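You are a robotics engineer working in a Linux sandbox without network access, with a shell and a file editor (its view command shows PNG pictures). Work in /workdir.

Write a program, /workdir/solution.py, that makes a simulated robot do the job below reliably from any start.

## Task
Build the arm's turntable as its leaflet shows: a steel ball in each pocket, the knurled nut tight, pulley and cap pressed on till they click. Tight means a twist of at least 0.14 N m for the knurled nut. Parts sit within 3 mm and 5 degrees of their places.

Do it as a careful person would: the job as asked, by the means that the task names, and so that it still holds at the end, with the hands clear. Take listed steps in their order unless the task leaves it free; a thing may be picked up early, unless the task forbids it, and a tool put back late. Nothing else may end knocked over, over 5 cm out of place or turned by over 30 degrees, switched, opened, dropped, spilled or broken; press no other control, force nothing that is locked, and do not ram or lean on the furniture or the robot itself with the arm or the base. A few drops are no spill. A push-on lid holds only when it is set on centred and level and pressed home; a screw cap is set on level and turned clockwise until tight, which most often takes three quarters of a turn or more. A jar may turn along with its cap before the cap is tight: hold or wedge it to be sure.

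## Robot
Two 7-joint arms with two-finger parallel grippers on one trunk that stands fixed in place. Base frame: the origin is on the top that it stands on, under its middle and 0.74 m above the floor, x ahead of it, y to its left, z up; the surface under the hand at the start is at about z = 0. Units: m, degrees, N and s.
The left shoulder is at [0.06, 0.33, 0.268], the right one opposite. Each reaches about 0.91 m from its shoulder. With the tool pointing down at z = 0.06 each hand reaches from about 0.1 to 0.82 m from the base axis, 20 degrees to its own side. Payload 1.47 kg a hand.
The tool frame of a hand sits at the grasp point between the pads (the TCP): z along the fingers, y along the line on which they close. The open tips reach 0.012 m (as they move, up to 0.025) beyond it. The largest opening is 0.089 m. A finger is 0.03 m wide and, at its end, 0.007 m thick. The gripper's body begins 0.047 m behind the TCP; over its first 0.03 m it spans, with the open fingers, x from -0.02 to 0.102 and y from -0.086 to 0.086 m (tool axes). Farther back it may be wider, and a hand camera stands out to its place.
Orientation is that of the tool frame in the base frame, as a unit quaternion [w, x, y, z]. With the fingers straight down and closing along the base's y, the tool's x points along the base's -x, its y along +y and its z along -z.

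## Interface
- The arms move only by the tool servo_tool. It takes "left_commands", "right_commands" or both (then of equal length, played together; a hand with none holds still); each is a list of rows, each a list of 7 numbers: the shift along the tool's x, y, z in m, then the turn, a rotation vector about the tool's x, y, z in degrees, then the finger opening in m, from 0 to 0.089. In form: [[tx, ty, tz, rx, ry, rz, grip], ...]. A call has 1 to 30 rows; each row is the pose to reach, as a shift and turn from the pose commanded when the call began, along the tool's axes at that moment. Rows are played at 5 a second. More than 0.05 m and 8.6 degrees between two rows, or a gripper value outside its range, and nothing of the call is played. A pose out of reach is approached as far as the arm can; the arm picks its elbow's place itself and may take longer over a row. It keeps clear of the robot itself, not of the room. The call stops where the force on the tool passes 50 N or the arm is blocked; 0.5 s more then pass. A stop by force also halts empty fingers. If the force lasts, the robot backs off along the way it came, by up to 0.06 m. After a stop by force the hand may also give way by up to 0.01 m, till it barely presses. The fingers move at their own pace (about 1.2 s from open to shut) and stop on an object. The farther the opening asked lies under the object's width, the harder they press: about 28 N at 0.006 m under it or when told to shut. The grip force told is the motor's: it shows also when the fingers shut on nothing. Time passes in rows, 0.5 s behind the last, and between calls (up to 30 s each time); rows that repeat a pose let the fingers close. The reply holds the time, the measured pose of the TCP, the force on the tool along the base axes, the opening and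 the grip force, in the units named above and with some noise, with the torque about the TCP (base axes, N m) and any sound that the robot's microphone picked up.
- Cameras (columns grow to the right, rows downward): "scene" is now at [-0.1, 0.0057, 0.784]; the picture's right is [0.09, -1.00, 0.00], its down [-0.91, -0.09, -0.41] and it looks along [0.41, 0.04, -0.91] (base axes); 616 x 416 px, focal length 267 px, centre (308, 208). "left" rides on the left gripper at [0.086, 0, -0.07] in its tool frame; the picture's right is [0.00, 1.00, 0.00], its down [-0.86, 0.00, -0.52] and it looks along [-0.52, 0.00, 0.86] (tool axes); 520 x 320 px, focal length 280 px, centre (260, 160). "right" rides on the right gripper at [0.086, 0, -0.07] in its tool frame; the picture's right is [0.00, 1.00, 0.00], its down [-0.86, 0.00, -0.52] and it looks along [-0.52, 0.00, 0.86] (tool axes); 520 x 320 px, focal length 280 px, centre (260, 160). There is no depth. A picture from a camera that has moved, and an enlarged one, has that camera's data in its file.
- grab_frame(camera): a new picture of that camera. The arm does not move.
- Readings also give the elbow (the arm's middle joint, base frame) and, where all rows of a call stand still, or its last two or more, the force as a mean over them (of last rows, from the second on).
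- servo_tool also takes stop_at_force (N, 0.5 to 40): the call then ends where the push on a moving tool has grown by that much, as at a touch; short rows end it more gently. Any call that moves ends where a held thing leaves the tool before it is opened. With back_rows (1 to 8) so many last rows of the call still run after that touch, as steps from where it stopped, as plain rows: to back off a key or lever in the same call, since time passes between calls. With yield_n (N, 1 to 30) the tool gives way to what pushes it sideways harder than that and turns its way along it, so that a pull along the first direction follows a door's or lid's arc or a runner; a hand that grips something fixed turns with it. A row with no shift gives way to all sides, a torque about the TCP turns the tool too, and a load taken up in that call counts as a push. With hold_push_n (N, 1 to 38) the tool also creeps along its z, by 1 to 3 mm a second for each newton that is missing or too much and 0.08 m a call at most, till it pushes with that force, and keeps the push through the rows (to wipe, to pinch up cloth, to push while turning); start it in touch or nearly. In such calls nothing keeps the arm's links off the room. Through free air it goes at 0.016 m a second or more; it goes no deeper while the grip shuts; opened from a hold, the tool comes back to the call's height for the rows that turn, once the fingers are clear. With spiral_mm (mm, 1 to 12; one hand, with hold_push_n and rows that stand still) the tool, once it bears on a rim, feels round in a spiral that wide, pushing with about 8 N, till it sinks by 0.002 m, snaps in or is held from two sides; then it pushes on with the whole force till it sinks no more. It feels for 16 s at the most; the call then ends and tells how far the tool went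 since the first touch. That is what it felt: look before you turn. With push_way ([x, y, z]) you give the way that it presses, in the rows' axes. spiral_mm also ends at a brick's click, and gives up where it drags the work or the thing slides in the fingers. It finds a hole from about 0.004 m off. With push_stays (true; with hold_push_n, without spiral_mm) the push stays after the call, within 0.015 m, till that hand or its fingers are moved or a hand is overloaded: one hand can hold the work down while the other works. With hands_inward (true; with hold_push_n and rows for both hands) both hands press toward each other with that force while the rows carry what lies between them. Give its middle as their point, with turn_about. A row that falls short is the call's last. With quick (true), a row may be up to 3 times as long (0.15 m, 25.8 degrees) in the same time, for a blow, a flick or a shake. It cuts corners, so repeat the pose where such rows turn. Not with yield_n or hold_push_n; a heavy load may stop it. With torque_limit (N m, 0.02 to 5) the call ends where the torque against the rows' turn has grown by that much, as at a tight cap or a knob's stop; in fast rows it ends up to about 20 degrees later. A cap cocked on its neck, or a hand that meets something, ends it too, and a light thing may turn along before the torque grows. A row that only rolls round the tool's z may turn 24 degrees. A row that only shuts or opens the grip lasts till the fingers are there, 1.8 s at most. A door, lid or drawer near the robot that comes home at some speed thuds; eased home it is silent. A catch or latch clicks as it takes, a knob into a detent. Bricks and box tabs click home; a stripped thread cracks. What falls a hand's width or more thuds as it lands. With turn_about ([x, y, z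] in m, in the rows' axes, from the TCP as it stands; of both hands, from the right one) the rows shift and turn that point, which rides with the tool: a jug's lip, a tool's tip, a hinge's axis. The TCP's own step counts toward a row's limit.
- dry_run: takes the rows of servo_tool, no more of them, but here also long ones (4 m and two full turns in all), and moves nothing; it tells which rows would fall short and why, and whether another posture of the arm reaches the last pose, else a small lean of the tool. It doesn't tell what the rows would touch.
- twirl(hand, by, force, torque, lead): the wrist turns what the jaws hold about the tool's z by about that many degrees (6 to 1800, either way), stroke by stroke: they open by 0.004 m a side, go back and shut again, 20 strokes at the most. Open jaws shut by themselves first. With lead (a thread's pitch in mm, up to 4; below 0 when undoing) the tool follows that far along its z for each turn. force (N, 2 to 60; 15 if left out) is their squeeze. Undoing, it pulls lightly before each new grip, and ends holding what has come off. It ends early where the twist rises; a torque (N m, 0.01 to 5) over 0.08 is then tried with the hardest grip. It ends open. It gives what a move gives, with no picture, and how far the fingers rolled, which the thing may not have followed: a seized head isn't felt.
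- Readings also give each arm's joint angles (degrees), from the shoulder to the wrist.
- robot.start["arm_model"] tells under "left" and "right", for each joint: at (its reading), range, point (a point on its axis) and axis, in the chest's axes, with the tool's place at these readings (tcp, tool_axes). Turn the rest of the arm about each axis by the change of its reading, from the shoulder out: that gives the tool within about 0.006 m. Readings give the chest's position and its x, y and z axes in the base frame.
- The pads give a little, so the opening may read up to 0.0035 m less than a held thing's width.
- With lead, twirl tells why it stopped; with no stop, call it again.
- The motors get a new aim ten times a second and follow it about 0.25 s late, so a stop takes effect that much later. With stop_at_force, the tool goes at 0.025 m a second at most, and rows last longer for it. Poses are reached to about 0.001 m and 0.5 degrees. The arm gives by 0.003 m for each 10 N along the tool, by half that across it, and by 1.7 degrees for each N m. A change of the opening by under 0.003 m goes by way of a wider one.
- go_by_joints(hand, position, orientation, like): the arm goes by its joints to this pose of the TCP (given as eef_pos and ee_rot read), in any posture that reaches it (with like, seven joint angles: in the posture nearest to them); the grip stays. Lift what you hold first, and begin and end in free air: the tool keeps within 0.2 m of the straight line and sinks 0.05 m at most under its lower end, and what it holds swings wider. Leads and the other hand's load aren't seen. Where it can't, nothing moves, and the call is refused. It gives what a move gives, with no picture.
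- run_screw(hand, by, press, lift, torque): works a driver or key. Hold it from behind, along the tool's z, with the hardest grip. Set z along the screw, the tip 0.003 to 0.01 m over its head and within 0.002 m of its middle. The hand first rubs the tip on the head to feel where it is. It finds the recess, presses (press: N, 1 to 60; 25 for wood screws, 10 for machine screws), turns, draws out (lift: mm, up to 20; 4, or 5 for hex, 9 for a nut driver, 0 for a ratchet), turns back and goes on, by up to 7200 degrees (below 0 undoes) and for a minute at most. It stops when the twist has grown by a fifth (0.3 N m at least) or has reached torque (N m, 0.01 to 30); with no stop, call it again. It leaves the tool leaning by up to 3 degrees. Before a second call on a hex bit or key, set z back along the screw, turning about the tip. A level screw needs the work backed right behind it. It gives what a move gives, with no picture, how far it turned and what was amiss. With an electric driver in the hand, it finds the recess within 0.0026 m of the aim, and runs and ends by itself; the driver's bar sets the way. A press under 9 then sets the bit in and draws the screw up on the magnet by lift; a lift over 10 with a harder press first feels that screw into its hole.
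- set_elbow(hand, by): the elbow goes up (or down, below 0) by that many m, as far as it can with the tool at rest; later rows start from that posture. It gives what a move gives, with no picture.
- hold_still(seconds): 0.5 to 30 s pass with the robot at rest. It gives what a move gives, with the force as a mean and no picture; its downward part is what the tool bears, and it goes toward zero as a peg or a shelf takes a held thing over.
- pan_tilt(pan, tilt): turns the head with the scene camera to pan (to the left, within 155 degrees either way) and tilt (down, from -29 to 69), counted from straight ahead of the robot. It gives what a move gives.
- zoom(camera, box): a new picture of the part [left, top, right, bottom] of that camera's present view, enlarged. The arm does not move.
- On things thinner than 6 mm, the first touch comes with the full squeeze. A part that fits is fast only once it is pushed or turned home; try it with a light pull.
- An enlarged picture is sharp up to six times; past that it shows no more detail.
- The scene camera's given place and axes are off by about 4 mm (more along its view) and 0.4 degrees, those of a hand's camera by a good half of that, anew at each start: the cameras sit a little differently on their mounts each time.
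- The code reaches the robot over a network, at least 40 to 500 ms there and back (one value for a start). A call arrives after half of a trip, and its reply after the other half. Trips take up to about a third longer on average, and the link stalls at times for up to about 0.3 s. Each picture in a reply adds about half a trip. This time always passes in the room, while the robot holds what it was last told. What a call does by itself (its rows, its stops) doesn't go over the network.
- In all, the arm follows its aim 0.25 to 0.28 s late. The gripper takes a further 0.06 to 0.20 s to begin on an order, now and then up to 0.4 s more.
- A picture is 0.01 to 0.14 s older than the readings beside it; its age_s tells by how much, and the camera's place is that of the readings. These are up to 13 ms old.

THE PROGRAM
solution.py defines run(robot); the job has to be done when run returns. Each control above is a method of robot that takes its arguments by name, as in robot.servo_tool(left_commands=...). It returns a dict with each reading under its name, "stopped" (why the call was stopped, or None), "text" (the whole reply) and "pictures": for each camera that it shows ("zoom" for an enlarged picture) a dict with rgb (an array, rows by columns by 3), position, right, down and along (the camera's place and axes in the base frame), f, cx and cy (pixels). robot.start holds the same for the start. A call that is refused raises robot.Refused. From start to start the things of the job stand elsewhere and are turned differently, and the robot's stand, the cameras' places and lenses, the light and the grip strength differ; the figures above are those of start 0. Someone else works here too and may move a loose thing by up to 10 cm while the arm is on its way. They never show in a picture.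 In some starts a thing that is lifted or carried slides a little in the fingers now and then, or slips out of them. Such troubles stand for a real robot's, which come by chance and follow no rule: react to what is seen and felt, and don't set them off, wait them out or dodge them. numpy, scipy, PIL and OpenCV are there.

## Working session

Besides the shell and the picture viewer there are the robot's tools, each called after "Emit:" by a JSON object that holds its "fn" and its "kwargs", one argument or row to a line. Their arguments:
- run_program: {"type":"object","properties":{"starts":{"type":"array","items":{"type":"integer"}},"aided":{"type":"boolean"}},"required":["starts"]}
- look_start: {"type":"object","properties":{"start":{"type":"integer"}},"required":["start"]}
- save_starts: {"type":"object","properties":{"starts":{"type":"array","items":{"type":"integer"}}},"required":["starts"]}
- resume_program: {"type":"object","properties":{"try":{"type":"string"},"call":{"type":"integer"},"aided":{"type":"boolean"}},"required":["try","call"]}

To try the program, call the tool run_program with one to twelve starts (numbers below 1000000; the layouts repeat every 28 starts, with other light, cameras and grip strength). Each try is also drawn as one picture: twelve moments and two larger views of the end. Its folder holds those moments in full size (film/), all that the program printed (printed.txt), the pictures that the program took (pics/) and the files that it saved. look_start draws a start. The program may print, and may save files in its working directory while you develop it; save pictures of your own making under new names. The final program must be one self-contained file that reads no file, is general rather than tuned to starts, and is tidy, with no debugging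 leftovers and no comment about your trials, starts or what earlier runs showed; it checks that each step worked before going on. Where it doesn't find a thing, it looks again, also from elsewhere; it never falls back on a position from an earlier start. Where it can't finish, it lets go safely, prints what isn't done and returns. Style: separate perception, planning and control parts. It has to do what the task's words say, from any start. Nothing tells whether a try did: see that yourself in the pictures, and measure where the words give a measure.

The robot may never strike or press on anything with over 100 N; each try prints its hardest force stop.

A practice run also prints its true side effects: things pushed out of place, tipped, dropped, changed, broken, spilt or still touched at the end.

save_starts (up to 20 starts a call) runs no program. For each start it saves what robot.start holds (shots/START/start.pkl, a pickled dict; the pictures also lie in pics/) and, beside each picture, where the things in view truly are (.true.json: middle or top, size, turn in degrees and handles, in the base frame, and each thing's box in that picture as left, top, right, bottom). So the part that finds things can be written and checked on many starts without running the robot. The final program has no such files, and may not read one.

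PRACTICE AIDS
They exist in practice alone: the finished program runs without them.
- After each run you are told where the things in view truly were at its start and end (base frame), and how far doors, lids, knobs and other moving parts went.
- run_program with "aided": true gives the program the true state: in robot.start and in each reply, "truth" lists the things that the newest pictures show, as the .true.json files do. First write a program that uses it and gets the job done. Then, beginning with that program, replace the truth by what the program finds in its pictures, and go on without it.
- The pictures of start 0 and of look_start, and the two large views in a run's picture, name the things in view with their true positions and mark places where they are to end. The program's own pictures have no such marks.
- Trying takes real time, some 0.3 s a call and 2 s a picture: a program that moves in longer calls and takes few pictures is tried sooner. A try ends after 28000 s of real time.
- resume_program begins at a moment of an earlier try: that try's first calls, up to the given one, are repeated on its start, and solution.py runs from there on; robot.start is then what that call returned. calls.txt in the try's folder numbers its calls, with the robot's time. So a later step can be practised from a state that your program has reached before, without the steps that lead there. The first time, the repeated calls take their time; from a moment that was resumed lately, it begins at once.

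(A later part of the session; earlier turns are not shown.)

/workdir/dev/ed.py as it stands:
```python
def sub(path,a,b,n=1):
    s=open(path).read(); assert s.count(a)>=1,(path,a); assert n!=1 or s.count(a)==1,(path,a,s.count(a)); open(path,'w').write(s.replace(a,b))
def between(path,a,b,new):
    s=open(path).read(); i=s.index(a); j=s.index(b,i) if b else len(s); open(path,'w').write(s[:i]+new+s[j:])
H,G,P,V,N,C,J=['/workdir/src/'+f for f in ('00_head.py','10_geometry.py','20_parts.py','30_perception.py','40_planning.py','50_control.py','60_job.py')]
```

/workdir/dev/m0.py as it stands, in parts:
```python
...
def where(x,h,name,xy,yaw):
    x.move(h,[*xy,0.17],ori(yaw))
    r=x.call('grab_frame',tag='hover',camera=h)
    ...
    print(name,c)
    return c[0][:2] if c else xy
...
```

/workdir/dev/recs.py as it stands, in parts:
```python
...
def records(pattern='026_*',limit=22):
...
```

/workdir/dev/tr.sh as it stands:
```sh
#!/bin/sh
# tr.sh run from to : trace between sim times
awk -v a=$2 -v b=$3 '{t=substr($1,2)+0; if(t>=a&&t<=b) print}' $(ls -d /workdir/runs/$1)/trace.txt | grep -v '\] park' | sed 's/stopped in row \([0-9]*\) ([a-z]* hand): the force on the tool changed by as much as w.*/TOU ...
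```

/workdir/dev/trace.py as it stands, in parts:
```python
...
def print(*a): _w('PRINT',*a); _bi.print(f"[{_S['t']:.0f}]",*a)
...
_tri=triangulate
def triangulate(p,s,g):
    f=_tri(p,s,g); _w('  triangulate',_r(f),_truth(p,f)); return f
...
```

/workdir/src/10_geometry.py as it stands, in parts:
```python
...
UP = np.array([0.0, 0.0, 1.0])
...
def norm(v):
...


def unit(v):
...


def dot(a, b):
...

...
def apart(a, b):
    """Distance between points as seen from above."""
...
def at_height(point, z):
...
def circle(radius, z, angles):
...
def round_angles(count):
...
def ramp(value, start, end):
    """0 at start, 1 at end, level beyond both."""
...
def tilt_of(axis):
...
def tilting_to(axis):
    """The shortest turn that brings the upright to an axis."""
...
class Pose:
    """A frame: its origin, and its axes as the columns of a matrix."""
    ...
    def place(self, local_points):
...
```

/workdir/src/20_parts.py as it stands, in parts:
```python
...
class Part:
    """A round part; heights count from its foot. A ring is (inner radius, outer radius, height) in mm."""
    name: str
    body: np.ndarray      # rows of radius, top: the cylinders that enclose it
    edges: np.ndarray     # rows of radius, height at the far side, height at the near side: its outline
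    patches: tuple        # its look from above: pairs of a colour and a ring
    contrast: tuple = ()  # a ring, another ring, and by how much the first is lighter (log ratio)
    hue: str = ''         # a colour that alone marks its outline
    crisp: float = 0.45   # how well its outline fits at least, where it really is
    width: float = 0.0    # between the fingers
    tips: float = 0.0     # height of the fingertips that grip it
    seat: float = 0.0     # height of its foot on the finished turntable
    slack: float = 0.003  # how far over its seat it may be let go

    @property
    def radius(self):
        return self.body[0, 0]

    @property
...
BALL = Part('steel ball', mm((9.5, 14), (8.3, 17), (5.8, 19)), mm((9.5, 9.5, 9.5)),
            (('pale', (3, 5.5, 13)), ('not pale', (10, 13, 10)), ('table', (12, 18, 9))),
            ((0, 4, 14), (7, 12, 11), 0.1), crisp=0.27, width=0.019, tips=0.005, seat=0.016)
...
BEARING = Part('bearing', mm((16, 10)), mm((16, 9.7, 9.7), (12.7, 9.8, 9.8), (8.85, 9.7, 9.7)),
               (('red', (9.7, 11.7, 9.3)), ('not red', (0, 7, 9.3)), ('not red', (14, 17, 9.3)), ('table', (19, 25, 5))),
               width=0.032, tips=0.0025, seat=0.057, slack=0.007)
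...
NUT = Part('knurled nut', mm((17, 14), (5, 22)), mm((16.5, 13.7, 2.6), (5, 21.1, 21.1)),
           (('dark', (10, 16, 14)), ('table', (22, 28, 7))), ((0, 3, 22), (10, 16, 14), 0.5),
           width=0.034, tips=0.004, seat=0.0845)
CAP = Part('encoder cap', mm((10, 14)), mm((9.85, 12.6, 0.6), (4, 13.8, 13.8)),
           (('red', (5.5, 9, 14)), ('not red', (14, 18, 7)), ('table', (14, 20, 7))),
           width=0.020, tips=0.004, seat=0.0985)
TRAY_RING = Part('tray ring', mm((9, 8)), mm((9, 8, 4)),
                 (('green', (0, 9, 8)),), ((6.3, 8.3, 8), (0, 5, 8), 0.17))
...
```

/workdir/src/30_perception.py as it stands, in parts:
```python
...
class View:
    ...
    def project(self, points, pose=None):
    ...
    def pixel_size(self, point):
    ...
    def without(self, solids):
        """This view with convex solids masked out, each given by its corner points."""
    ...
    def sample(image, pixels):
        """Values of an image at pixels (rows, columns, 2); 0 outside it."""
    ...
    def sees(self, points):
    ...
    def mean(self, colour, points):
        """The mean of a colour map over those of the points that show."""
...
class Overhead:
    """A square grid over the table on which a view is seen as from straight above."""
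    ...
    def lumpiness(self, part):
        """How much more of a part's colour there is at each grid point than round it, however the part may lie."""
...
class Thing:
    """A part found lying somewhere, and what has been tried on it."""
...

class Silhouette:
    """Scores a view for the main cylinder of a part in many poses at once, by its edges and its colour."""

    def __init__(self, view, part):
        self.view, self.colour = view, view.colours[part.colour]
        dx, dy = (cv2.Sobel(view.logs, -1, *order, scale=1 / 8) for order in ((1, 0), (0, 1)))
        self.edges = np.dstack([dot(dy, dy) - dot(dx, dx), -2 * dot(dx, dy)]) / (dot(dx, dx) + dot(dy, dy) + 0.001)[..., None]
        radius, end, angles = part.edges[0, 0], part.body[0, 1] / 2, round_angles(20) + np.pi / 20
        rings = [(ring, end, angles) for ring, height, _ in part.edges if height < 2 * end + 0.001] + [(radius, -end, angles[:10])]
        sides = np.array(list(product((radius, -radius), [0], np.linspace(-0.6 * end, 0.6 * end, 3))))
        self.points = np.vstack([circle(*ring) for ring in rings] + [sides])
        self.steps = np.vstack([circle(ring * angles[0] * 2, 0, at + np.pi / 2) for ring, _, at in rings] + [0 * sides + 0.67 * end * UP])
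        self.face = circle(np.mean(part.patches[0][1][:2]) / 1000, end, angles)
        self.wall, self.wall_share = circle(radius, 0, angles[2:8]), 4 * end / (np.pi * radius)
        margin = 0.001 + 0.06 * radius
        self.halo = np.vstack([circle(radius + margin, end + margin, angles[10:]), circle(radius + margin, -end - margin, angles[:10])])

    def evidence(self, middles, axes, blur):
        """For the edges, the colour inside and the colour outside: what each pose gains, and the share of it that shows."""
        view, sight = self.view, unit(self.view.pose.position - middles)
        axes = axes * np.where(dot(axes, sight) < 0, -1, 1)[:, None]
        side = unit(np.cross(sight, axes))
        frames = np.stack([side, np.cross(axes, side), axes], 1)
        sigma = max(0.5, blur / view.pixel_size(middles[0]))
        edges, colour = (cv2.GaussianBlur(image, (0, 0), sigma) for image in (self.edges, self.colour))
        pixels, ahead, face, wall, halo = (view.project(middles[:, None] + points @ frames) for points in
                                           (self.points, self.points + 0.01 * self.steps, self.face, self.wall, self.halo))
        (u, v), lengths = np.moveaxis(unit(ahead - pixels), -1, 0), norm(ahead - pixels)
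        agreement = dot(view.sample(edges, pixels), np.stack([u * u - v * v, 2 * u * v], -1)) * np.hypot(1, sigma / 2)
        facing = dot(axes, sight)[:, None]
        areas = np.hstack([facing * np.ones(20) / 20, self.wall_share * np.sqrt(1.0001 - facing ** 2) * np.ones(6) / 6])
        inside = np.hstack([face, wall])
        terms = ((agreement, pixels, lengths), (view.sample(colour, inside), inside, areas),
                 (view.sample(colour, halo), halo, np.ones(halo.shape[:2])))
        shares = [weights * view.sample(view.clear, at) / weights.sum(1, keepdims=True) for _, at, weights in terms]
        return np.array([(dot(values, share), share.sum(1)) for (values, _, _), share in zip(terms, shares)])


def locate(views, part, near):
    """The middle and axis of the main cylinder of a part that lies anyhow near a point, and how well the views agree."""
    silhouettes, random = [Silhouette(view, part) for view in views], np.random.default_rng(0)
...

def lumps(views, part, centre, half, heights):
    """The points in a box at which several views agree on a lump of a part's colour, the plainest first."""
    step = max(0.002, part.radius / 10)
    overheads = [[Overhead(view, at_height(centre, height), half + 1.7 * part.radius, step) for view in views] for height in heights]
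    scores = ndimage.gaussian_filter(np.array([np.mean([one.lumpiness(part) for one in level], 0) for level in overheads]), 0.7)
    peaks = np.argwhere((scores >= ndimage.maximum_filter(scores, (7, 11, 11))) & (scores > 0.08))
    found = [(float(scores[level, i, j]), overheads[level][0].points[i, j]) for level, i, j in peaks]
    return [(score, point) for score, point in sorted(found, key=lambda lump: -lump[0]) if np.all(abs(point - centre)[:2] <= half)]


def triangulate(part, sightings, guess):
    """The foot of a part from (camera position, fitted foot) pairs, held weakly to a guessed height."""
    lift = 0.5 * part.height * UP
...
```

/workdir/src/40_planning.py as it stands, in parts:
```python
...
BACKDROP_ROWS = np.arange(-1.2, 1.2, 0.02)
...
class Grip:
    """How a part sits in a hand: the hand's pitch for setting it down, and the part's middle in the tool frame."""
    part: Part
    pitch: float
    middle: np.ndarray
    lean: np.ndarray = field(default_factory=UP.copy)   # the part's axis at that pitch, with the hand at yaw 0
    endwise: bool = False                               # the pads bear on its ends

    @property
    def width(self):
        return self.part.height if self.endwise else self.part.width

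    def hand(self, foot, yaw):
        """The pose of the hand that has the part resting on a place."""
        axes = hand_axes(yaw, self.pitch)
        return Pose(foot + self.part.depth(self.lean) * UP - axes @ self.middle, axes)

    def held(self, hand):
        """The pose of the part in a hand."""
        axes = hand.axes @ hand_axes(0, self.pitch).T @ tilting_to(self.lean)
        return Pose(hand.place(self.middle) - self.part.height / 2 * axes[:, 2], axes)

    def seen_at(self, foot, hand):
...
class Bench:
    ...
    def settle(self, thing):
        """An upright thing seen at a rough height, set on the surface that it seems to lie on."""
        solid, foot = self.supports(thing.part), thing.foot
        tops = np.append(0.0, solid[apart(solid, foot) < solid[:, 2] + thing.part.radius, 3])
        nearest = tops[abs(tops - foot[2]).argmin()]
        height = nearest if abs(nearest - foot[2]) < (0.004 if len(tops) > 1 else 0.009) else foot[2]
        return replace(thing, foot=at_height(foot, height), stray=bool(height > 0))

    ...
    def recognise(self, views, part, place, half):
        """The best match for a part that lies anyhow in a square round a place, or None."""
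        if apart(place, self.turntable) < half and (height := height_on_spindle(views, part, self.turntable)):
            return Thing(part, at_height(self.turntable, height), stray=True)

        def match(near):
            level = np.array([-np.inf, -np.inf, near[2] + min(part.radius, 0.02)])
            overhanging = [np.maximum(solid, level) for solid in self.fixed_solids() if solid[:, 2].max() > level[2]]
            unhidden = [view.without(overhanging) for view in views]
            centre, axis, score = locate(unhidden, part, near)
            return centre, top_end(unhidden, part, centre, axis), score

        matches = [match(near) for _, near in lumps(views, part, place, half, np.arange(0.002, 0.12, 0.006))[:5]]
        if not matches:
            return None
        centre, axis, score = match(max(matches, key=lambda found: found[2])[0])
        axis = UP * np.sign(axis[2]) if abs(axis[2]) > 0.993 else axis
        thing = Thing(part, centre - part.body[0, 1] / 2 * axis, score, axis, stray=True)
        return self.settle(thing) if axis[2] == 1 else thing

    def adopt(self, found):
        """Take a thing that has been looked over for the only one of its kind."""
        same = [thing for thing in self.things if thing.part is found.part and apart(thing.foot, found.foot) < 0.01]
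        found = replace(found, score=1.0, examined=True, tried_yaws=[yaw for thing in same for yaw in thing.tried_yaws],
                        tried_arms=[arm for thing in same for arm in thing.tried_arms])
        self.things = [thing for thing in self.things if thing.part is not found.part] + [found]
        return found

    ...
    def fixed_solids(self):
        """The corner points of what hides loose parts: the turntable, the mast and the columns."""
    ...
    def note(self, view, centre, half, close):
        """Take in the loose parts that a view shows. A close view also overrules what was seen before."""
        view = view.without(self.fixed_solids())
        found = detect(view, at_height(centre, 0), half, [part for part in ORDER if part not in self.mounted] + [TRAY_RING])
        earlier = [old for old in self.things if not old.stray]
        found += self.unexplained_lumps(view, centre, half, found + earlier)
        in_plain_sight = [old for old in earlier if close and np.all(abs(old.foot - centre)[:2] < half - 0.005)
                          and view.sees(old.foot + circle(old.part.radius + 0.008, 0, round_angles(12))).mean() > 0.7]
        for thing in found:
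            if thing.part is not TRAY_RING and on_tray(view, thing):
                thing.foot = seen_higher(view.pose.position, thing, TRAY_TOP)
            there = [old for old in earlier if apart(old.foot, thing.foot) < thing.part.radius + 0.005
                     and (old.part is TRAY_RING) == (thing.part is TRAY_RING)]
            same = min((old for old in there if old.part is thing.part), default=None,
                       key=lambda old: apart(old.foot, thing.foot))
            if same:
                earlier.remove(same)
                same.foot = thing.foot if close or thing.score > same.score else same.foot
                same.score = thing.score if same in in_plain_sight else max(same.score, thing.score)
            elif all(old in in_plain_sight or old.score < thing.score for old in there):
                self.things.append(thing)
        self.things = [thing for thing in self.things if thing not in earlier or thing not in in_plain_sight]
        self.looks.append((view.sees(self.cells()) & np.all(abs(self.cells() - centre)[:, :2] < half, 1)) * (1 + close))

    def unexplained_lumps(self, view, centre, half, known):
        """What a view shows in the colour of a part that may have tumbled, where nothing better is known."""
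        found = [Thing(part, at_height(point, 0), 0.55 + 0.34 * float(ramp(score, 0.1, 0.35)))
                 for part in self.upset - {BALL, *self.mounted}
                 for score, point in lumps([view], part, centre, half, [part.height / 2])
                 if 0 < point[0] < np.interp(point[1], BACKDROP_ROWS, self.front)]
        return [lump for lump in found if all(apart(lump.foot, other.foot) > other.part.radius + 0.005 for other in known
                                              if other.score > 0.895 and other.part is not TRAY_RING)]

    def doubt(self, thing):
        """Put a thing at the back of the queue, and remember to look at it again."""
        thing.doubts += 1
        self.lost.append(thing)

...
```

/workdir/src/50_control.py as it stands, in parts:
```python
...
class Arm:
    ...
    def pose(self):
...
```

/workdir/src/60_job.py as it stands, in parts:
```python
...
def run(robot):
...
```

View /workdir/m.png

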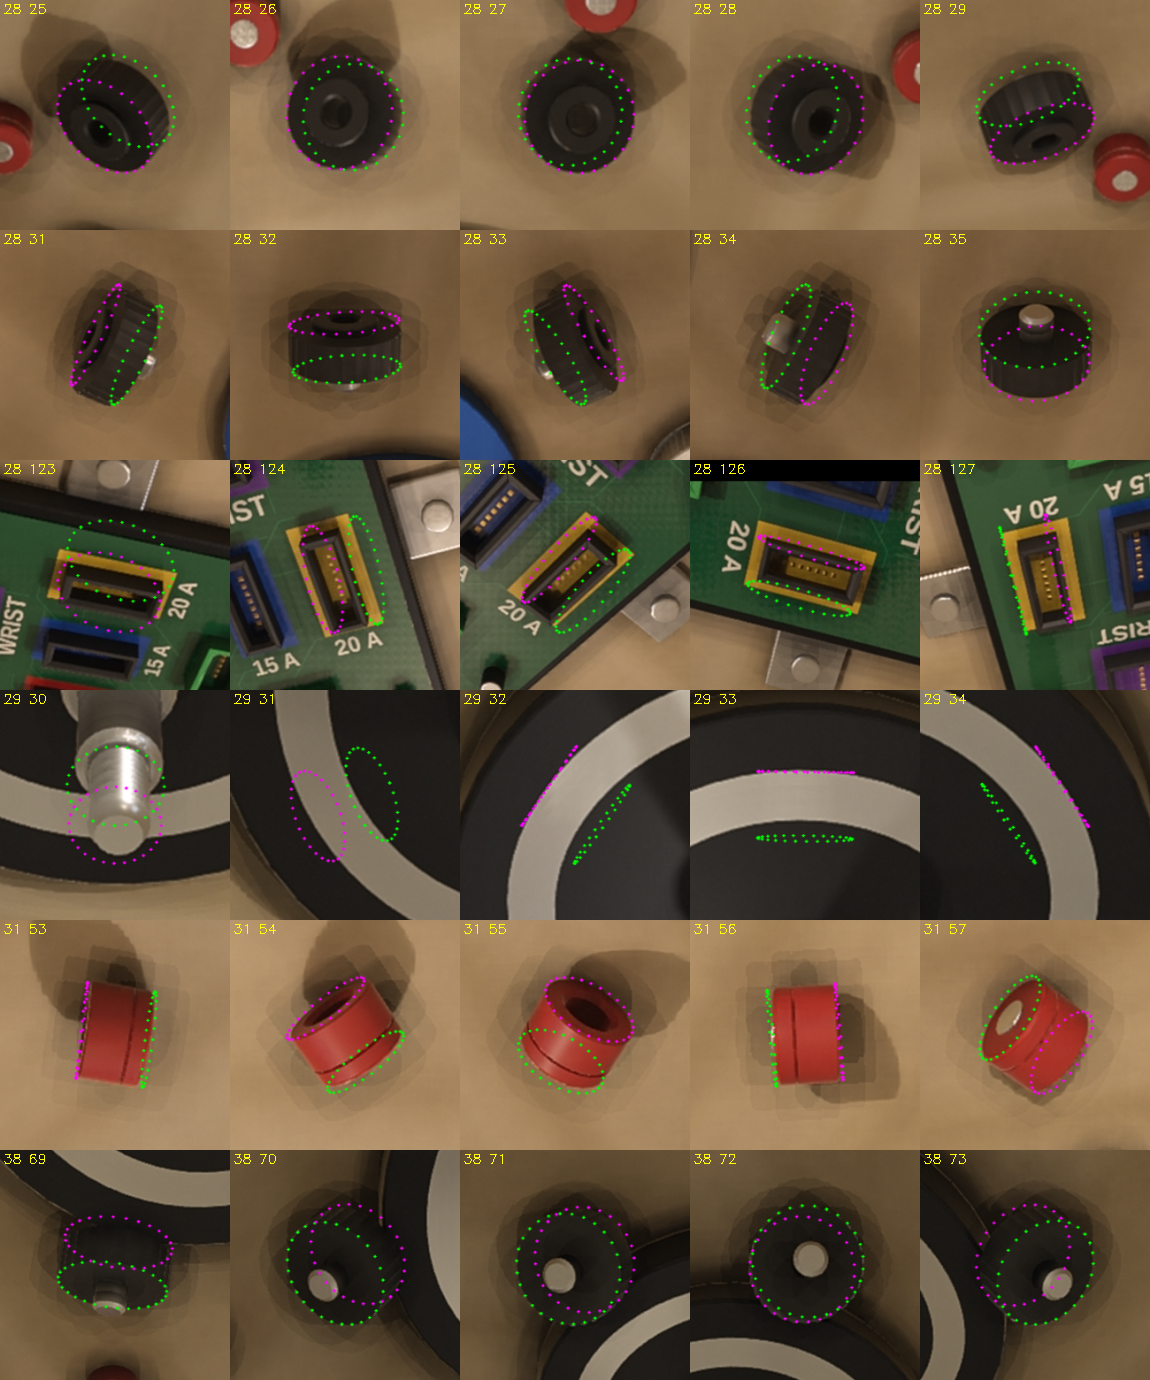

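```bash
cd /workdir; cat > dev/e_rec3.py <<'E'
from ed import *
sub(P,"    width: float = 0.0    # between the fingers\n","    boss: float = 0.0     # height of a narrower foot under its widest cylinder\n    width: float = 0.0    # between the fingers\n")
sub(P,"           width=0.034, tips=0.004, seat=0.0845)","           boss=0.002, width=0.034, tips=0.004, seat=0.0845)")
sub(P,'''    @property
    def colour(self):''','''    @property
    def waist(self):
        """The height of the middle of its widest cylinder."""
        return (self.boss + self.body[0, 1]) / 2

    @property
    def colour(self):''')
between(V,"class Silhouette:","def lumps(",'''class Silhouette:
    """Compares a view with the widest cylinder of a part in many poses at once, by its edges and its colour."""

    def __init__(self, view, part):
        self.view, self.colour = view, view.colours[part.colour]
        dx, dy = (cv2.Sobel(view.logs, -1, *order, scale=1 / 8) for order in ((1, 0), (0, 1)))
        self.edges = np.dstack([dot(dy, dy) - dot(dx, dx), -2 * dot(dx, dy)])   # their directions, as doubled angles
        self.edges /= (dot(dx, dx) + dot(dy, dy) + 0.001)[..., None]
        radius, end, angles = part.edges[0, 0], part.waist - part.boss, round_angles(20) + np.pi / 20
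        rings = [(ring, end, angles) for ring, height, _ in part.edges if height < part.waist + end + 0.001]
        rings.append((radius, -end, angles[:10]))
        sides = np.array(list(product((radius, -radius), [0], (-0.6 * end, 0, 0.6 * end))))
        self.points = np.vstack([circle(*ring) for ring in rings] + [sides])
        self.steps = np.vstack([circle(ring * np.pi / 10, 0, at + np.pi / 2) for ring, _, at in rings]
                               + [np.tile(0.67 * end * UP, (len(sides), 1))])
        self.face = circle(np.mean(part.patches[0][1][:2]) / 1000, end, angles)
        self.wall, self.wall_area = circle(radius, 0, angles[2:8]), 4 * end / (np.pi * radius) * (part is not BEARING)
        margin = 0.001 + 0.06 * radius
        self.halo = circle(radius + margin, np.repeat([-1, 1], 10) * (end + margin), angles)

    def evidence(self, centres, axes, blur):
        """For the edges, the colour inside and the colour outside: what each pose gains, and the share that shows."""
        view, sight = self.view, unit(self.view.pose.position - centres)
        axes = axes * np.where(dot(axes, sight) < 0, -1, 1)[:, None]
        side = unit(np.cross(sight, axes))
        frames = np.stack([side, np.cross(axes, side), axes], 1)
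        sigma = max(0.5, blur / view.pixel_size(centres[0]))
        edges, colour = (cv2.GaussianBlur(image, (0, 0), sigma) for image in (self.edges, self.colour))
        rim, ahead, inside, halo = (view.project(centres[:, None] + points @ frames) for points in (
            self.points, self.points + 0.01 * self.steps, np.vstack([self.face, self.wall]), self.halo))
        u, v = np.moveaxis(unit(ahead - rim), -1, 0)
        agreement = dot(view.sample(edges, rim), np.stack([u * u - v * v, 2 * u * v], -1)) * np.hypot(1, sigma / 2)
        facing = dot(axes, sight)[:, None] + 1e-6
        areas = np.hstack([area.repeat(len(points), 1) / len(points) for area, points in (
            (facing, self.face), (self.wall_area * np.sqrt(abs(1 - facing ** 2)), self.wall))])
        terms = []
        for values, pixels, weights in ((agreement, rim, norm(ahead - rim)), (view.sample(colour, inside), inside, areas),
                                        (view.sample(colour, halo), halo, np.ones(halo.shape[:2]))):
            shares = weights * view.sample(view.clear, pixels) / weights.sum(1, keepdims=True)
            terms.append((dot(values, shares), shares.sum(1)))
        return np.moveaxis(terms, 1, 0)


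def locate(views, part, near):
    """A part that lies anyhow with its waist near a point; a score over 0.8 says that it really is there."""
    silhouettes, random = [Silhouette(view, part) for view in views], np.random.default_rng(0)
    axes = np.vstack([UP, circle(0.5, 0.87, round_angles(4)), circle(1, 0, round_angles(10)[:5])])
    best = np.hstack([np.tile(near, (len(axes), 1)), axes])[:, None].repeat(5, 1)   # a few poses bred from each axis
    spread = np.repeat([0.002 + 0.15 * part.radius, 0.25], 3)
    for scale in np.geomspace(1, 0.05, 18):
        poses = np.hstack([best, best.repeat(9, 1) + scale * spread * random.normal(size=(len(axes), 45, 6))])
        poses[..., 3:] = unit(poses[..., 3:])
        centres, directions = np.hsplit(poses.reshape(-1, 6), 2)
        gains, shown = np.mean([one.evidence(centres, directions, scale * spread[0] / 2) for one in silhouettes], 0)
        edges, inside, outside = gains / np.maximum(shown, 0.4)
        scores = 0.7 * edges + 0.3 * (inside - outside)
        best = np.take_along_axis(poses, np.argsort(-scores.reshape(len(axes), -1))[:, :5, None], 1)
    winner = scores.argmax()
    axis = top_end(views, part, centres[winner], directions[winner])
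    axis = UP * np.sign(axis[2]) if abs(axis[2]) > 0.993 else axis
    score = min(edges[winner] / 0.6, inside[winner] / 0.85)
    return Thing(part, centres[winner] - part.waist * axis, float(score), axis, stray=True)


def top_end(views, part, waist, axis):
    """The axis, pointing to the part's top: the post of the nut, the magnet of the cap, else the upper end."""
    def evidence(way):
        top = waist + (part.height - part.waist) * way
        spot = Pose(top, tilting_to(way)).place(circle(0.002, 0, round_angles(8)))
        return sum(ramp(unit(view.pose.position - top) @ way, 0.1, 0.4) * (0.6 - view.mean(part.colour, spot))
                   for view in views if view.sees(spot).all())

    return max((axis, -axis), key=evidence if part in (NUT, CAP) else lambda way: way[2])


''')
between(V,"def lumps(","def triangulate(",'''def lumps(views, part, centre, half, heights):
    """The points in a box at which the views agree on a lump of a part's colour, the plainest first."""
    step, reach = max(0.002, part.radius / 10), half + 1.7 * part.radius
    levels = [[Overhead(view, at_height(centre, height), reach, step) for view in views] for height in heights]
    scores = np.array([np.mean([overhead.lumpiness(part) for overhead in level], 0) for level in levels])
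    scores = ndimage.gaussian_filter(scores, 0.7)
    peaks = np.argwhere((scores >= ndimage.maximum_filter(scores, (7, 11, 11))) & (scores > 0.08))
    points = [levels[level][0].points[i, j] for level, i, j in sorted(peaks, key=lambda peak: -scores[tuple(peak)])]
    return [point for point in points if np.all(abs(point - centre)[:2] <= half)]


''')
between(N,"        def match(near):","    def adopt(self, found):",'''        def match(near):
            level = np.array([-np.inf, -np.inf, near[2] + min(part.radius, 0.02)])
            overhanging = [np.maximum(solid, level) for solid in self.fixed_solids() if solid[:, 2].max() > level[2]]
            return locate([view.without(overhanging) for view in views], part, near)

        seeds = [*filter(self.in_front, lumps(views, part, place, half, np.arange(0.002, 0.12, 0.006))), place]
        matches = sorted(map(match, seeds[:5]), key=lambda thing: -thing.score)
        thing = max(matches[0], match(matches[0].foot + part.waist * matches[0].axis), key=lambda thing: thing.score)
        return self.settle(thing) if thing.axis[2] == 1 else thing

    def in_front(self, point):
        """Whether a point is between the robot and the backdrop."""
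        return 0 < point[0] < np.interp(point[1], BACKDROP_ROWS, self.front) + 0.01

''')
sub(N,'''lies anyhow in a square round a place, or None."""''','''lies anyhow in a square round a place."""''')
sub(N,"stray=bool(height > 0))","stray=bool(height > TRAY_RING.height))")
between(N,"    def unexplained_lumps(","    def doubt(self, thing):",'''    def tumbled_things(self, view, centre, half, known):
        """What a view shows that may be a tumbled part, where nothing better is known."""
        known, found = [thing for thing in known if thing.score > 0.895 and thing.part is not TRAY_RING], []
        for part in self.upset - {BALL, *self.mounted}:
            places = [place for place in filter(self.in_front, lumps([view], part, centre, half, [part.height / 2]))
                      if all(apart(place, thing.foot) > thing.part.radius + 0.005 for thing in known)]
            found += [Thing(part, at_height(place, 0), min(locate([view], part, place).score, 0.89)) for place in places[:4]]
        return [thing for thing in found if thing.score > 0.55]

''')
sub(N,"self.unexplained_lumps(","self.tumbled_things(")
E
cd dev; python3 e_rec3.py; cd ..; cat > dev/t_rec.py <<'E'
from recs import *
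for L,idx,P,R,B,T in records(sys.argv[1] if len(sys.argv)>1 else '026_*',14):
    V=[L.view(i) for i in idx]; B.front[:]=0.56; t=B.recognise(V,P,R['place'],R['half'])
    old=R['found']; ref=np.array(T['centre']) if T else None
    ok='?' if T is None else 'T' if norm(t.middle-ref)<0.008 else 'F' if apart(ref,R['place'])>R['half'] else 'MISS'
    print(P.name.split()[-1],ok,f'{t.score:.2f}',f'{L.run[-2:]}/{idx[-1]}',round(tilt_of(t.axis)),T['tilt'] if ok=='T' else '',np.round((t.middle-ref)*1000,1) if ok=='T' else '',flush=True)
E
time python3 dev/t_rec.py > /tmp/o.txt; sort -k1,1 -k3,3n /tmp/o.txt | awk '$3>0.45 || $2=="MISS"' | sed 's/  */ /g' | paste -sd'|' | fold -w 4000
```

```text
Still running in the background as job /tmp/bash_jobs.1000/5023ef259cce (pid 6871).
```

```bash
cd /workdir; F='go_by|plan_grasp| pic '; dev/tr.sh 026_start31 409 546 175 | grep -vE "$F" | head -48; dev/tr.sh 026_start31 709 713 330 | head
```

```text
[409s c185]   RECOGNISE encoder cap 5 pics to 57 0.04 ([308,85,10],'tilt',90,'score',0.8,'stray') TRUE []
[409s c185] put_right encoder cap
[409s c185] grasp right encoder cap
[427s c187]   servo r 1  [307.4,85.1,142.6] [36,-0] F [-0.8,-0.8,-0.1] o 30.1 0.1 
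[429s c188]   servo r 4  [308.3,84.2,71.1] [36,-0] F [0.2,0.1,-0.2] o 30.1 0.1 
[434s c190]   servo r 20 {'stop_at_force': 3} [306.7,85.2,31.6] [36,-0] F [0.3,-0.1,-0.4] o 30.1 0.1 
[435s c191]   servo r 1  [306.8,85.6,31.8] [36,-0] F [-0.1,0.2,0.2] o 13.4 0.1 
[435s c191] PRINT encoder cap the fingers did not close on it
[435s c191] clear_hands
[437s c192]   servo r 1  [306.8,85.6,31.7] [36,-0] F [-0.2,-0.8,-0.8] o 20.1 0.1 
[438s c193]   servo r 3  [307,86,79.7] [36,0] F [-0.4,0.6,0.1] o 20.1 0.1 
[438s c193] look_over encoder cap 
[440s c195]   servo r 3  [307.2,86.4,135.8] [36,0] F [0,0.1,0.2] o 20.1 0.1 
[456s c205]   RECOGNISE encoder cap 5 pics to 62 0.04 ([309,120,64],'tilt',81,'score',0.23,'stray') TRUE []
[456s c205] look_round 
[463s c207]   detect [('platter',458,200,1),('spacer',362,91,0.99),('cap',361,121,0.96),('ball',330,22,0.94),('ball',373,42,0.93),('ball',230,93,0.91)]
[463s c207] look_over encoder cap 
[482s c218]   RECOGNISE encoder cap 5 pics to 68 0.04 ([360,120,10],'tilt',88,'score',0.78,'stray') TRUE []
[482s c218] put_right encoder cap
[482s c218] grasp left encoder cap
[501s c220]   servo l 1  [322.5,72.3,128.1] [-129,-30] F [-0.2,0.2,0.2] o 29.9 0 
[503s c221]   servo l 4  [345.2,97.1,67.1] [-128,-30] F [0.3,-0.1,0.9] o 29.9 0 
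[508s c223]   servo l 21 {'stop_at_force': 3} [356,116.9,31.8] [-129,-30] F [1.1,-0.6,-0.2] o 29.9 0 
[510s c224]   servo l 1  [355.8,116.9,31.7] [-129,-30] F [0.4,-1.5,0.5] o 20.1 16.6 
[513s c226]   servo l 9 {'stop_at_force': 12} [355.3,117.1,67.3] [-129,-30] F [0.3,0.3,-0.2] o 20.1 17 
[513s c226] set_down left
[520s c229]   servo l 17  [336.1,-82.9,61] [-150,23] F [0.3,-0.2,0.3] o 20.1 16.7 
[524s c230]   servo l 19 {'stop_at_force': 3} [337.1,-84.4,29.2] [-150,23] F [0.4,-0.7,0.1] o 20.1 16.5 TOUCH row 19
[526s c231]   servo l 1  [337,-84.4,29.1] [-150,23] F [0.4,-0.2,-0.3] o 27.1 0 
[527s c232]   servo l 4  [337.4,-83.7,79.8] [-150,22] F [-0.1,0.6,-0.1] o 27.1 0.1 
[527s c232] look_over encoder cap 
[529s c234]   servo l 3  [337.2,-84.8,134] [-150,22] F [0.2,0.1,0.1] o 27.1 0 
[546s c246]   RECOGNISE encoder cap 5 pics to 74 0.04 ([335,-89,7],'tilt',0,'score',0.91,'') TRUE []
[546s c246] PRINT encoder cap stands after 5 
[546s c246] grasp right platter
[710s c308]   servo r 1  [314.9,87.5,66.1] [15,-70] F [0.4,0.6,-0.2] o 46.2 0.1 
[710s c308] DROP knurled nut
[710s c308] clear_hands
[711s c309]   servo r 1  [314.9,87.5,66] [15,-70] F [0.2,0.9,-0.5] o 52.7 0 
[712s c310]   servo r 3  [328.4,91.7,72] [15,-70] F [0.6,-0.1,0] o 53.3 0 right hand out of reach,approached as far as the arm can: row 1 (row 1: the arm is stretched; short by 0.01 m and 0 degrees)
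[712s c310] PRINT knurled nut the right hand did not get there
[712s c310] clear_hands
[713s c311]   servo r 1  [327.8,91.4,72.4] [15,-70] F [-0.6,-0.6,-0.3] o 60 0 
```

```bash
cd /workdir; wc -l src/*.py; cat src/00_head.py src/10_geometry.py src/20_parts.py; cat /tmp/o.txt | tail -60
```

```text
    16 src/00_head.py
   119 src/10_geometry.py
    85 src/20_parts.py
   456 src/30_perception.py
   535 src/40_planning.py
   230 src/50_control.py
   585 src/60_job.py
  2026 total
"""Build the turntable of the leaflet: cage, ten balls, platter, pulley, bearing, spacer, washer, nut, cap.

Sections: geometry, the parts, perception, planning, control, the job. Lengths are in metres.
"""
from contextlib import suppress
from copy import copy
from dataclasses import dataclass, field, replace
from functools import lru_cache, partial
from heapq import heappop, heappush
from itertools import product

import cv2
import numpy as np
from scipy import ndimage
from scipy.optimize import least_squares
from scipy.spatial.transform import Rotation


# ---------------------------------------------------------------- geometry

UP = np.array([0.0, 0.0, 1.0])


def rotation(axis, angle):
    """Rotation matrices about unit axes (..., 3) by angles (...) in radians."""
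    axis, angle = np.asarray(axis, float), np.asarray(angle, float)
    x, y, z = np.moveaxis(axis, -1, 0)
    o = np.zeros_like(x)
    k = np.stack([np.stack([o, -z, y], -1), np.stack([z, o, -x], -1), np.stack([-y, x, o], -1)], -2)
    return np.eye(3) + np.sin(angle)[..., None, None] * k + (1 - np.cos(angle))[..., None, None] * (k @ k)


def from_rotvec(vector):
    return Rotation.from_rotvec(vector).as_matrix()


def to_rotvec(matrix):
    return Rotation.from_matrix(matrix).as_rotvec()


def norm(v):
    return np.linalg.norm(v, axis=-1)


def unit(v):
    v = np.asarray(v, float)
    return v / np.maximum(norm(v), 1e-12)[..., None]


def dot(a, b):
    return np.sum(a * b, -1)


def turned(matrix, v):
    return np.sum(matrix * np.asarray(v)[..., None, :], -1)


def angle_about(axis, a, b):
    """The turn about an axis that brings direction a round to direction b."""
    return np.arctan2(dot(axis, np.cross(a, b)), dot(a, b) - dot(axis, a) * dot(axis, b))


def apart(a, b):
    """Distance between points as seen from above."""
    return norm(np.asarray(a)[..., :2] - np.asarray(b)[..., :2])


def at_height(point, z):
    return np.array([point[0], point[1], z])


def circle(radius, z, angles):
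    return np.stack(np.broadcast_arrays(radius * np.cos(angles), radius * np.sin(angles), z), -1)


def round_angles(count):
    return np.arange(count) * 2 * np.pi / count


def ramp(value, start, end):
    """0 at start, 1 at end, level beyond both."""
    return np.clip((value - start) / (end - start), 0, 1)


def tilt_of(axis):
    return float(np.degrees(np.arccos(np.clip(axis[2], -1, 1))))


def tilting_to(axis):
    """The shortest turn that brings the upright to an axis."""
    return rotation(unit(np.cross(UP, axis) + [1e-9, 0, 0]), np.radians(tilt_of(axis)))


@dataclass(frozen=True, eq=False)
class Pose:
    """A frame: its origin, and its axes as the columns of a matrix."""
    position: np.ndarray
    axes: np.ndarray = field(default_factory=lambda: np.eye(3))

    def __matmul__(self, inner):
        return Pose(self.place(inner.position), self.axes @ inner.axes)

    def inverse(self):
        return Pose(-self.position @ self.axes, self.axes.T)

    def place(self, local_points):
        return np.asarray(local_points) @ self.axes.T + self.position

    def local(self, points):
        return (np.asarray(points) - self.position) @ self.axes

    def shifted(self, shift):
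        return Pose(self.position + shift, self.axes)

    def raised(self, height):
        return self.shifted(height * UP)

    def backed(self, distance):
        return self.shifted(-distance * self.axes[:, 2])

    def toward(self, other, share):
        turn = to_rotvec(self.axes.T @ other.axes)
        return Pose(self.position + share * (other.position - self.position), self.axes @ from_rotvec(share * turn))

    def turn_to(self, other):
        return np.degrees(norm(to_rotvec(self.axes.T @ other.axes)))


def hand_axes(yaw, pitch=0.0):
    """Tool axes with the fingers down, the camera facing along yaw, and the fingers pitched that way (degrees)."""
    return Rotation.from_euler('ZY', [yaw, -pitch], degrees=True).as_matrix() @ np.diag([-1.0, 1.0, -1.0])


def yaw_and_pitch(axes):
    return np.degrees(np.arctan2(-axes[0, 1], axes[1, 1])), np.degrees(np.arcsin(-axes[2, 0]))


# ---------------------------------------------------------------- the parts

def mm(*rows):
    return np.array(rows) / 1000


@dataclass(frozen=True, eq=False)
class Part:
    """A round part; heights count from its foot. A ring is (inner radius, outer radius, height) in mm."""
    name: str
    body: np.ndarray      # rows of radius, top: the cylinders that enclose it
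    edges: np.ndarray     # rows of radius, height at the far side, height at the near side: its outline
    patches: tuple        # its look from above: pairs of a colour and a ring
    contrast: tuple = ()  # a ring, another ring, and by how much the first is lighter (log ratio)
    hue: str = ''         # a colour that alone marks its outline
    crisp: float = 0.45   # how well its outline fits at least, where it really is
    boss: float = 0.0     # height of a narrower foot under its widest cylinder
    width: float = 0.0    # between the fingers
    tips: float = 0.0     # height of the fingertips that grip it
    seat: float = 0.0     # height of its foot on the finished turntable
    slack: float = 0.003  # how far over its seat it may be let go

    @property
    def radius(self):
        return self.body[0, 0]

    @property
    def height(self):
        return self.body[-1, 1]

    @property
    def waist(self):
        """The height of the middle of its widest cylinder."""
        return (self.boss + self.body[0, 1]) / 2

    @property
    def colour(self):
        return self.patches[0][0]

    def depth(self, axis):
        """How far it reaches below its middle when its axis points that way."""
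        radii, heights = np.vstack([(self.radius, 0), self.body]).T
        return float(np.max(radii * np.hypot(*axis[:2]) + (self.height / 2 - heights) * axis[2]))


BASE = Part('base', mm((70, 16), (18, 24), (8.5, 57), (5.8, 92)), mm((46.8, 16, 16), (57.2, 16, 16)),
            (('pale', (48, 56, 16)), ('not table', (59, 68, 16)), ('not table', (28, 45, 16))),
            ((48, 56, 16), (60, 67, 16), 0.45))
CAGE = Part('ball cage', mm((69.5, 7), (22, 17)), mm((68.5, 5.4, 0.7)),
            (('orange', (64, 68, 7)), ('orange', (26, 40, 7)), ('not orange', (72, 78, 4))),
            hue='orange', width=0.044, tips=0.0095, seat=0.016)
BALL = Part('steel ball', mm((9.5, 14), (8.3, 17), (5.8, 19)), mm((9.5, 9.5, 9.5)),
            (('pale', (3, 5.5, 13)), ('not pale', (10, 13, 10)), ('table', (12, 18, 9))),
            ((0, 4, 14), (7, 12, 11), 0.1), crisp=0.27, width=0.019, tips=0.005, seat=0.016)
PLATTER = Part('platter', mm((68, 8), (22, 28)), mm((67.5, 7.7, 7)),
               (('blue', (58, 66, 8)), ('blue', (26, 50, 8)), ('not blue', (71, 77, 4))),
               hue='blue', width=0.044, tips=0.012, seat=0.035)
PULLEY = Part('pulley', mm((29.5, 14)), mm((29.4, 14, 14), (23.6, 14, 14)),
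              (('pale', (24, 28, 14)), ('table', (0, 14, 7)), ('table', (34, 41, 7))),
              width=0.059, tips=0.004, seat=0.043)
BEARING = Part('bearing', mm((16, 10)), mm((16, 9.7, 9.7), (12.7, 9.8, 9.8), (8.85, 9.7, 9.7)),
               (('red', (9.7, 11.7, 9.3)), ('not red', (0, 7, 9.3)), ('not red', (14, 17, 9.3)), ('table', (19, 25, 5))),
               width=0.032, tips=0.0025, seat=0.057, slack=0.007)
SPACER = Part('spacer', mm((9.5, 13)), mm((9.5, 12.5, 0.5), (6.15, 12, 12)),
              (('pale', (7, 9, 13)), ('table', (13, 19, 7))), ((7, 9, 13), (2.5, 5, 13), 0.35),
              width=0.019, tips=0.004, seat=0.067)
WASHER = Part('washer', mm((13, 4)), mm((13, 3.7, 3.7), (4.35, 3.4, 3.4)),
              (('yellow', (6, 12, 4)), ('not yellow', (15, 18, 2)), ('table', (16, 22, 2))),
              width=0.026, tips=0.0, seat=0.080)
NUT = Part('knurled nut', mm((17, 14), (5, 22)), mm((16.5, 13.7, 2.6), (5, 21.1, 21.1)),
           (('dark', (10, 16, 14)), ('table', (22, 28, 7))), ((0, 3, 22), (10, 16, 14), 0.5),
           boss=0.002, width=0.034, tips=0.004, seat=0.0845)
CAP = Part('encoder cap', mm((10, 14)), mm((9.85, 12.6, 0.6), (4, 13.8, 13.8)),
           (('red', (5.5, 9, 14)), ('not red', (14, 18, 7)), ('table', (14, 20, 7))),
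           width=0.020, tips=0.004, seat=0.0985)
TRAY_RING = Part('tray ring', mm((9, 8)), mm((9, 8, 4)),
                 (('green', (0, 9, 8)),), ((6.3, 8.3, 8), (0, 5, 8), 0.17))
ORDER = (CAGE, BALL, PLATTER, PULLEY, BEARING, SPACER, WASHER, NUT, CAP)

POCKETS = 10
POCKET_CIRCLE = 0.052
THREAD_PITCH_MM = 1.25
TRAY_TOP = 0.004
nut T 1.12 28/41 89 90 [ 0.4  0.7 -0. ]
nut T 1.14 28/46 89 90 [ 0.6  0.3 -0.2]
nut T 1.11 28/51 89 90 [0.5 0.7 0.3]
nut F 0.42 28/62 91  
nut F 0.33 28/67 69  
nut F 0.45 28/75 62  
nut F 0.37 28/81 89  
nut F 0.78 28/87 122  
nut F 0.41 28/93 76  
nut F 0.37 28/98 90  
nut F 0.18 28/103 71  
nut T 1.12 28/109 90 90 [0.5 0.6 0.2]
spacer F 0.77 29/29 85  
spacer F 0.68 29/34 71  
spacer T 1.01 29/39 87 90 [-1.3  0.8  0.6]
spacer T 1.00 29/44 90 90 [-0.7  0.5 -0.2]
spacer T 0.97 29/50 0 0 [-0.8  0.4 -0.5]
platter T 1.17 29/62 9 10 [0.3 0.7 0.8]
nut ? 0.96 29/73 149  
nut ? 1.01 29/79 89  
nut ? 1.04 29/85 89  
nut ? 0.77 29/90 113  
nut ? 1.04 29/95 90  
nut ? 1.03 29/100 89  
nut ? 0.09 29/111 89  
nut ? 0.62 29/116 92  
spacer T 0.91 31/29 0 180 [-0.4 -0.6 -0.5]
cap ? 1.15 31/39 180  
cap ? 1.15 31/45 89  
cap ? 1.16 31/51 180  
cap ? 1.15 31/57 90  
cap ? 0.28 31/62 80  
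cap ? 1.13 31/68 87  
cap ? 1.16 31/74 0  
platter T 0.96 31/83 48 47 [ 0.4 -0.3  0.2]
washer ? 1.17 31/98 0  
cap T 1.17 33/29 180 180 [-0.2 -0.7 -1.1]
cap T 1.13 33/35 87 90 [-0.1 -0.7 -0. ]
cap T 1.17 33/41 0 0 [ 0.4 -0.8  0. ]
cage T 1.15 33/50 0 0 [ 0.8 -0.4 -0.5]
spacer T 1.03 33/60 87 90 [ 0.4 -0.1  0.1]
spacer T 0.98 33/65 89 90 [ 0.5 -0.2 -0.1]
spacer T 0.95 33/71 0 0 [-0.1 -0.7 -0.5]
nut T 1.13 33/81 0 0 [ 0.4 -0.3  0. ]
pulley T 1.05 33/91 0 0 [ 0.2 -0.4  0. ]
cap T 1.11 38/37 86 90 [ 0.5  0.7 -0.8]
cap T 1.18 38/43 0 0 [1.  0.1 0. ]
cage T 1.14 38/52 13 12 [ 0.4  1.1 -2.3]
spacer T 0.89 38/63 0 180 [ 0.6  0.2 -0.5]
nut T 0.95 38/73 32 32 [ 0.9 -0.   0.5]
nut T 0.98 38/78 32 32 [0.4 0.2 0.2]
pulley T 1.10 38/95 0 3 [ 0.6  0.8 -2. ]
pulley T 1.10 38/100 0 3 [ 0.7  0.7 -2. ]
spacer T 0.91 41/41 0 180 [-0.9  0.2 -0.5]
cap ? 1.16 41/51 180  
cap ? 1.11 41/57 93  
cap ? 1.17 41/63 180  
cap ? 1.13 41/69 87  
cap ? 1.17 41/75 0  
platter T 1.16 41/84 0 3 [-0.5 -1.2  1. ]
```

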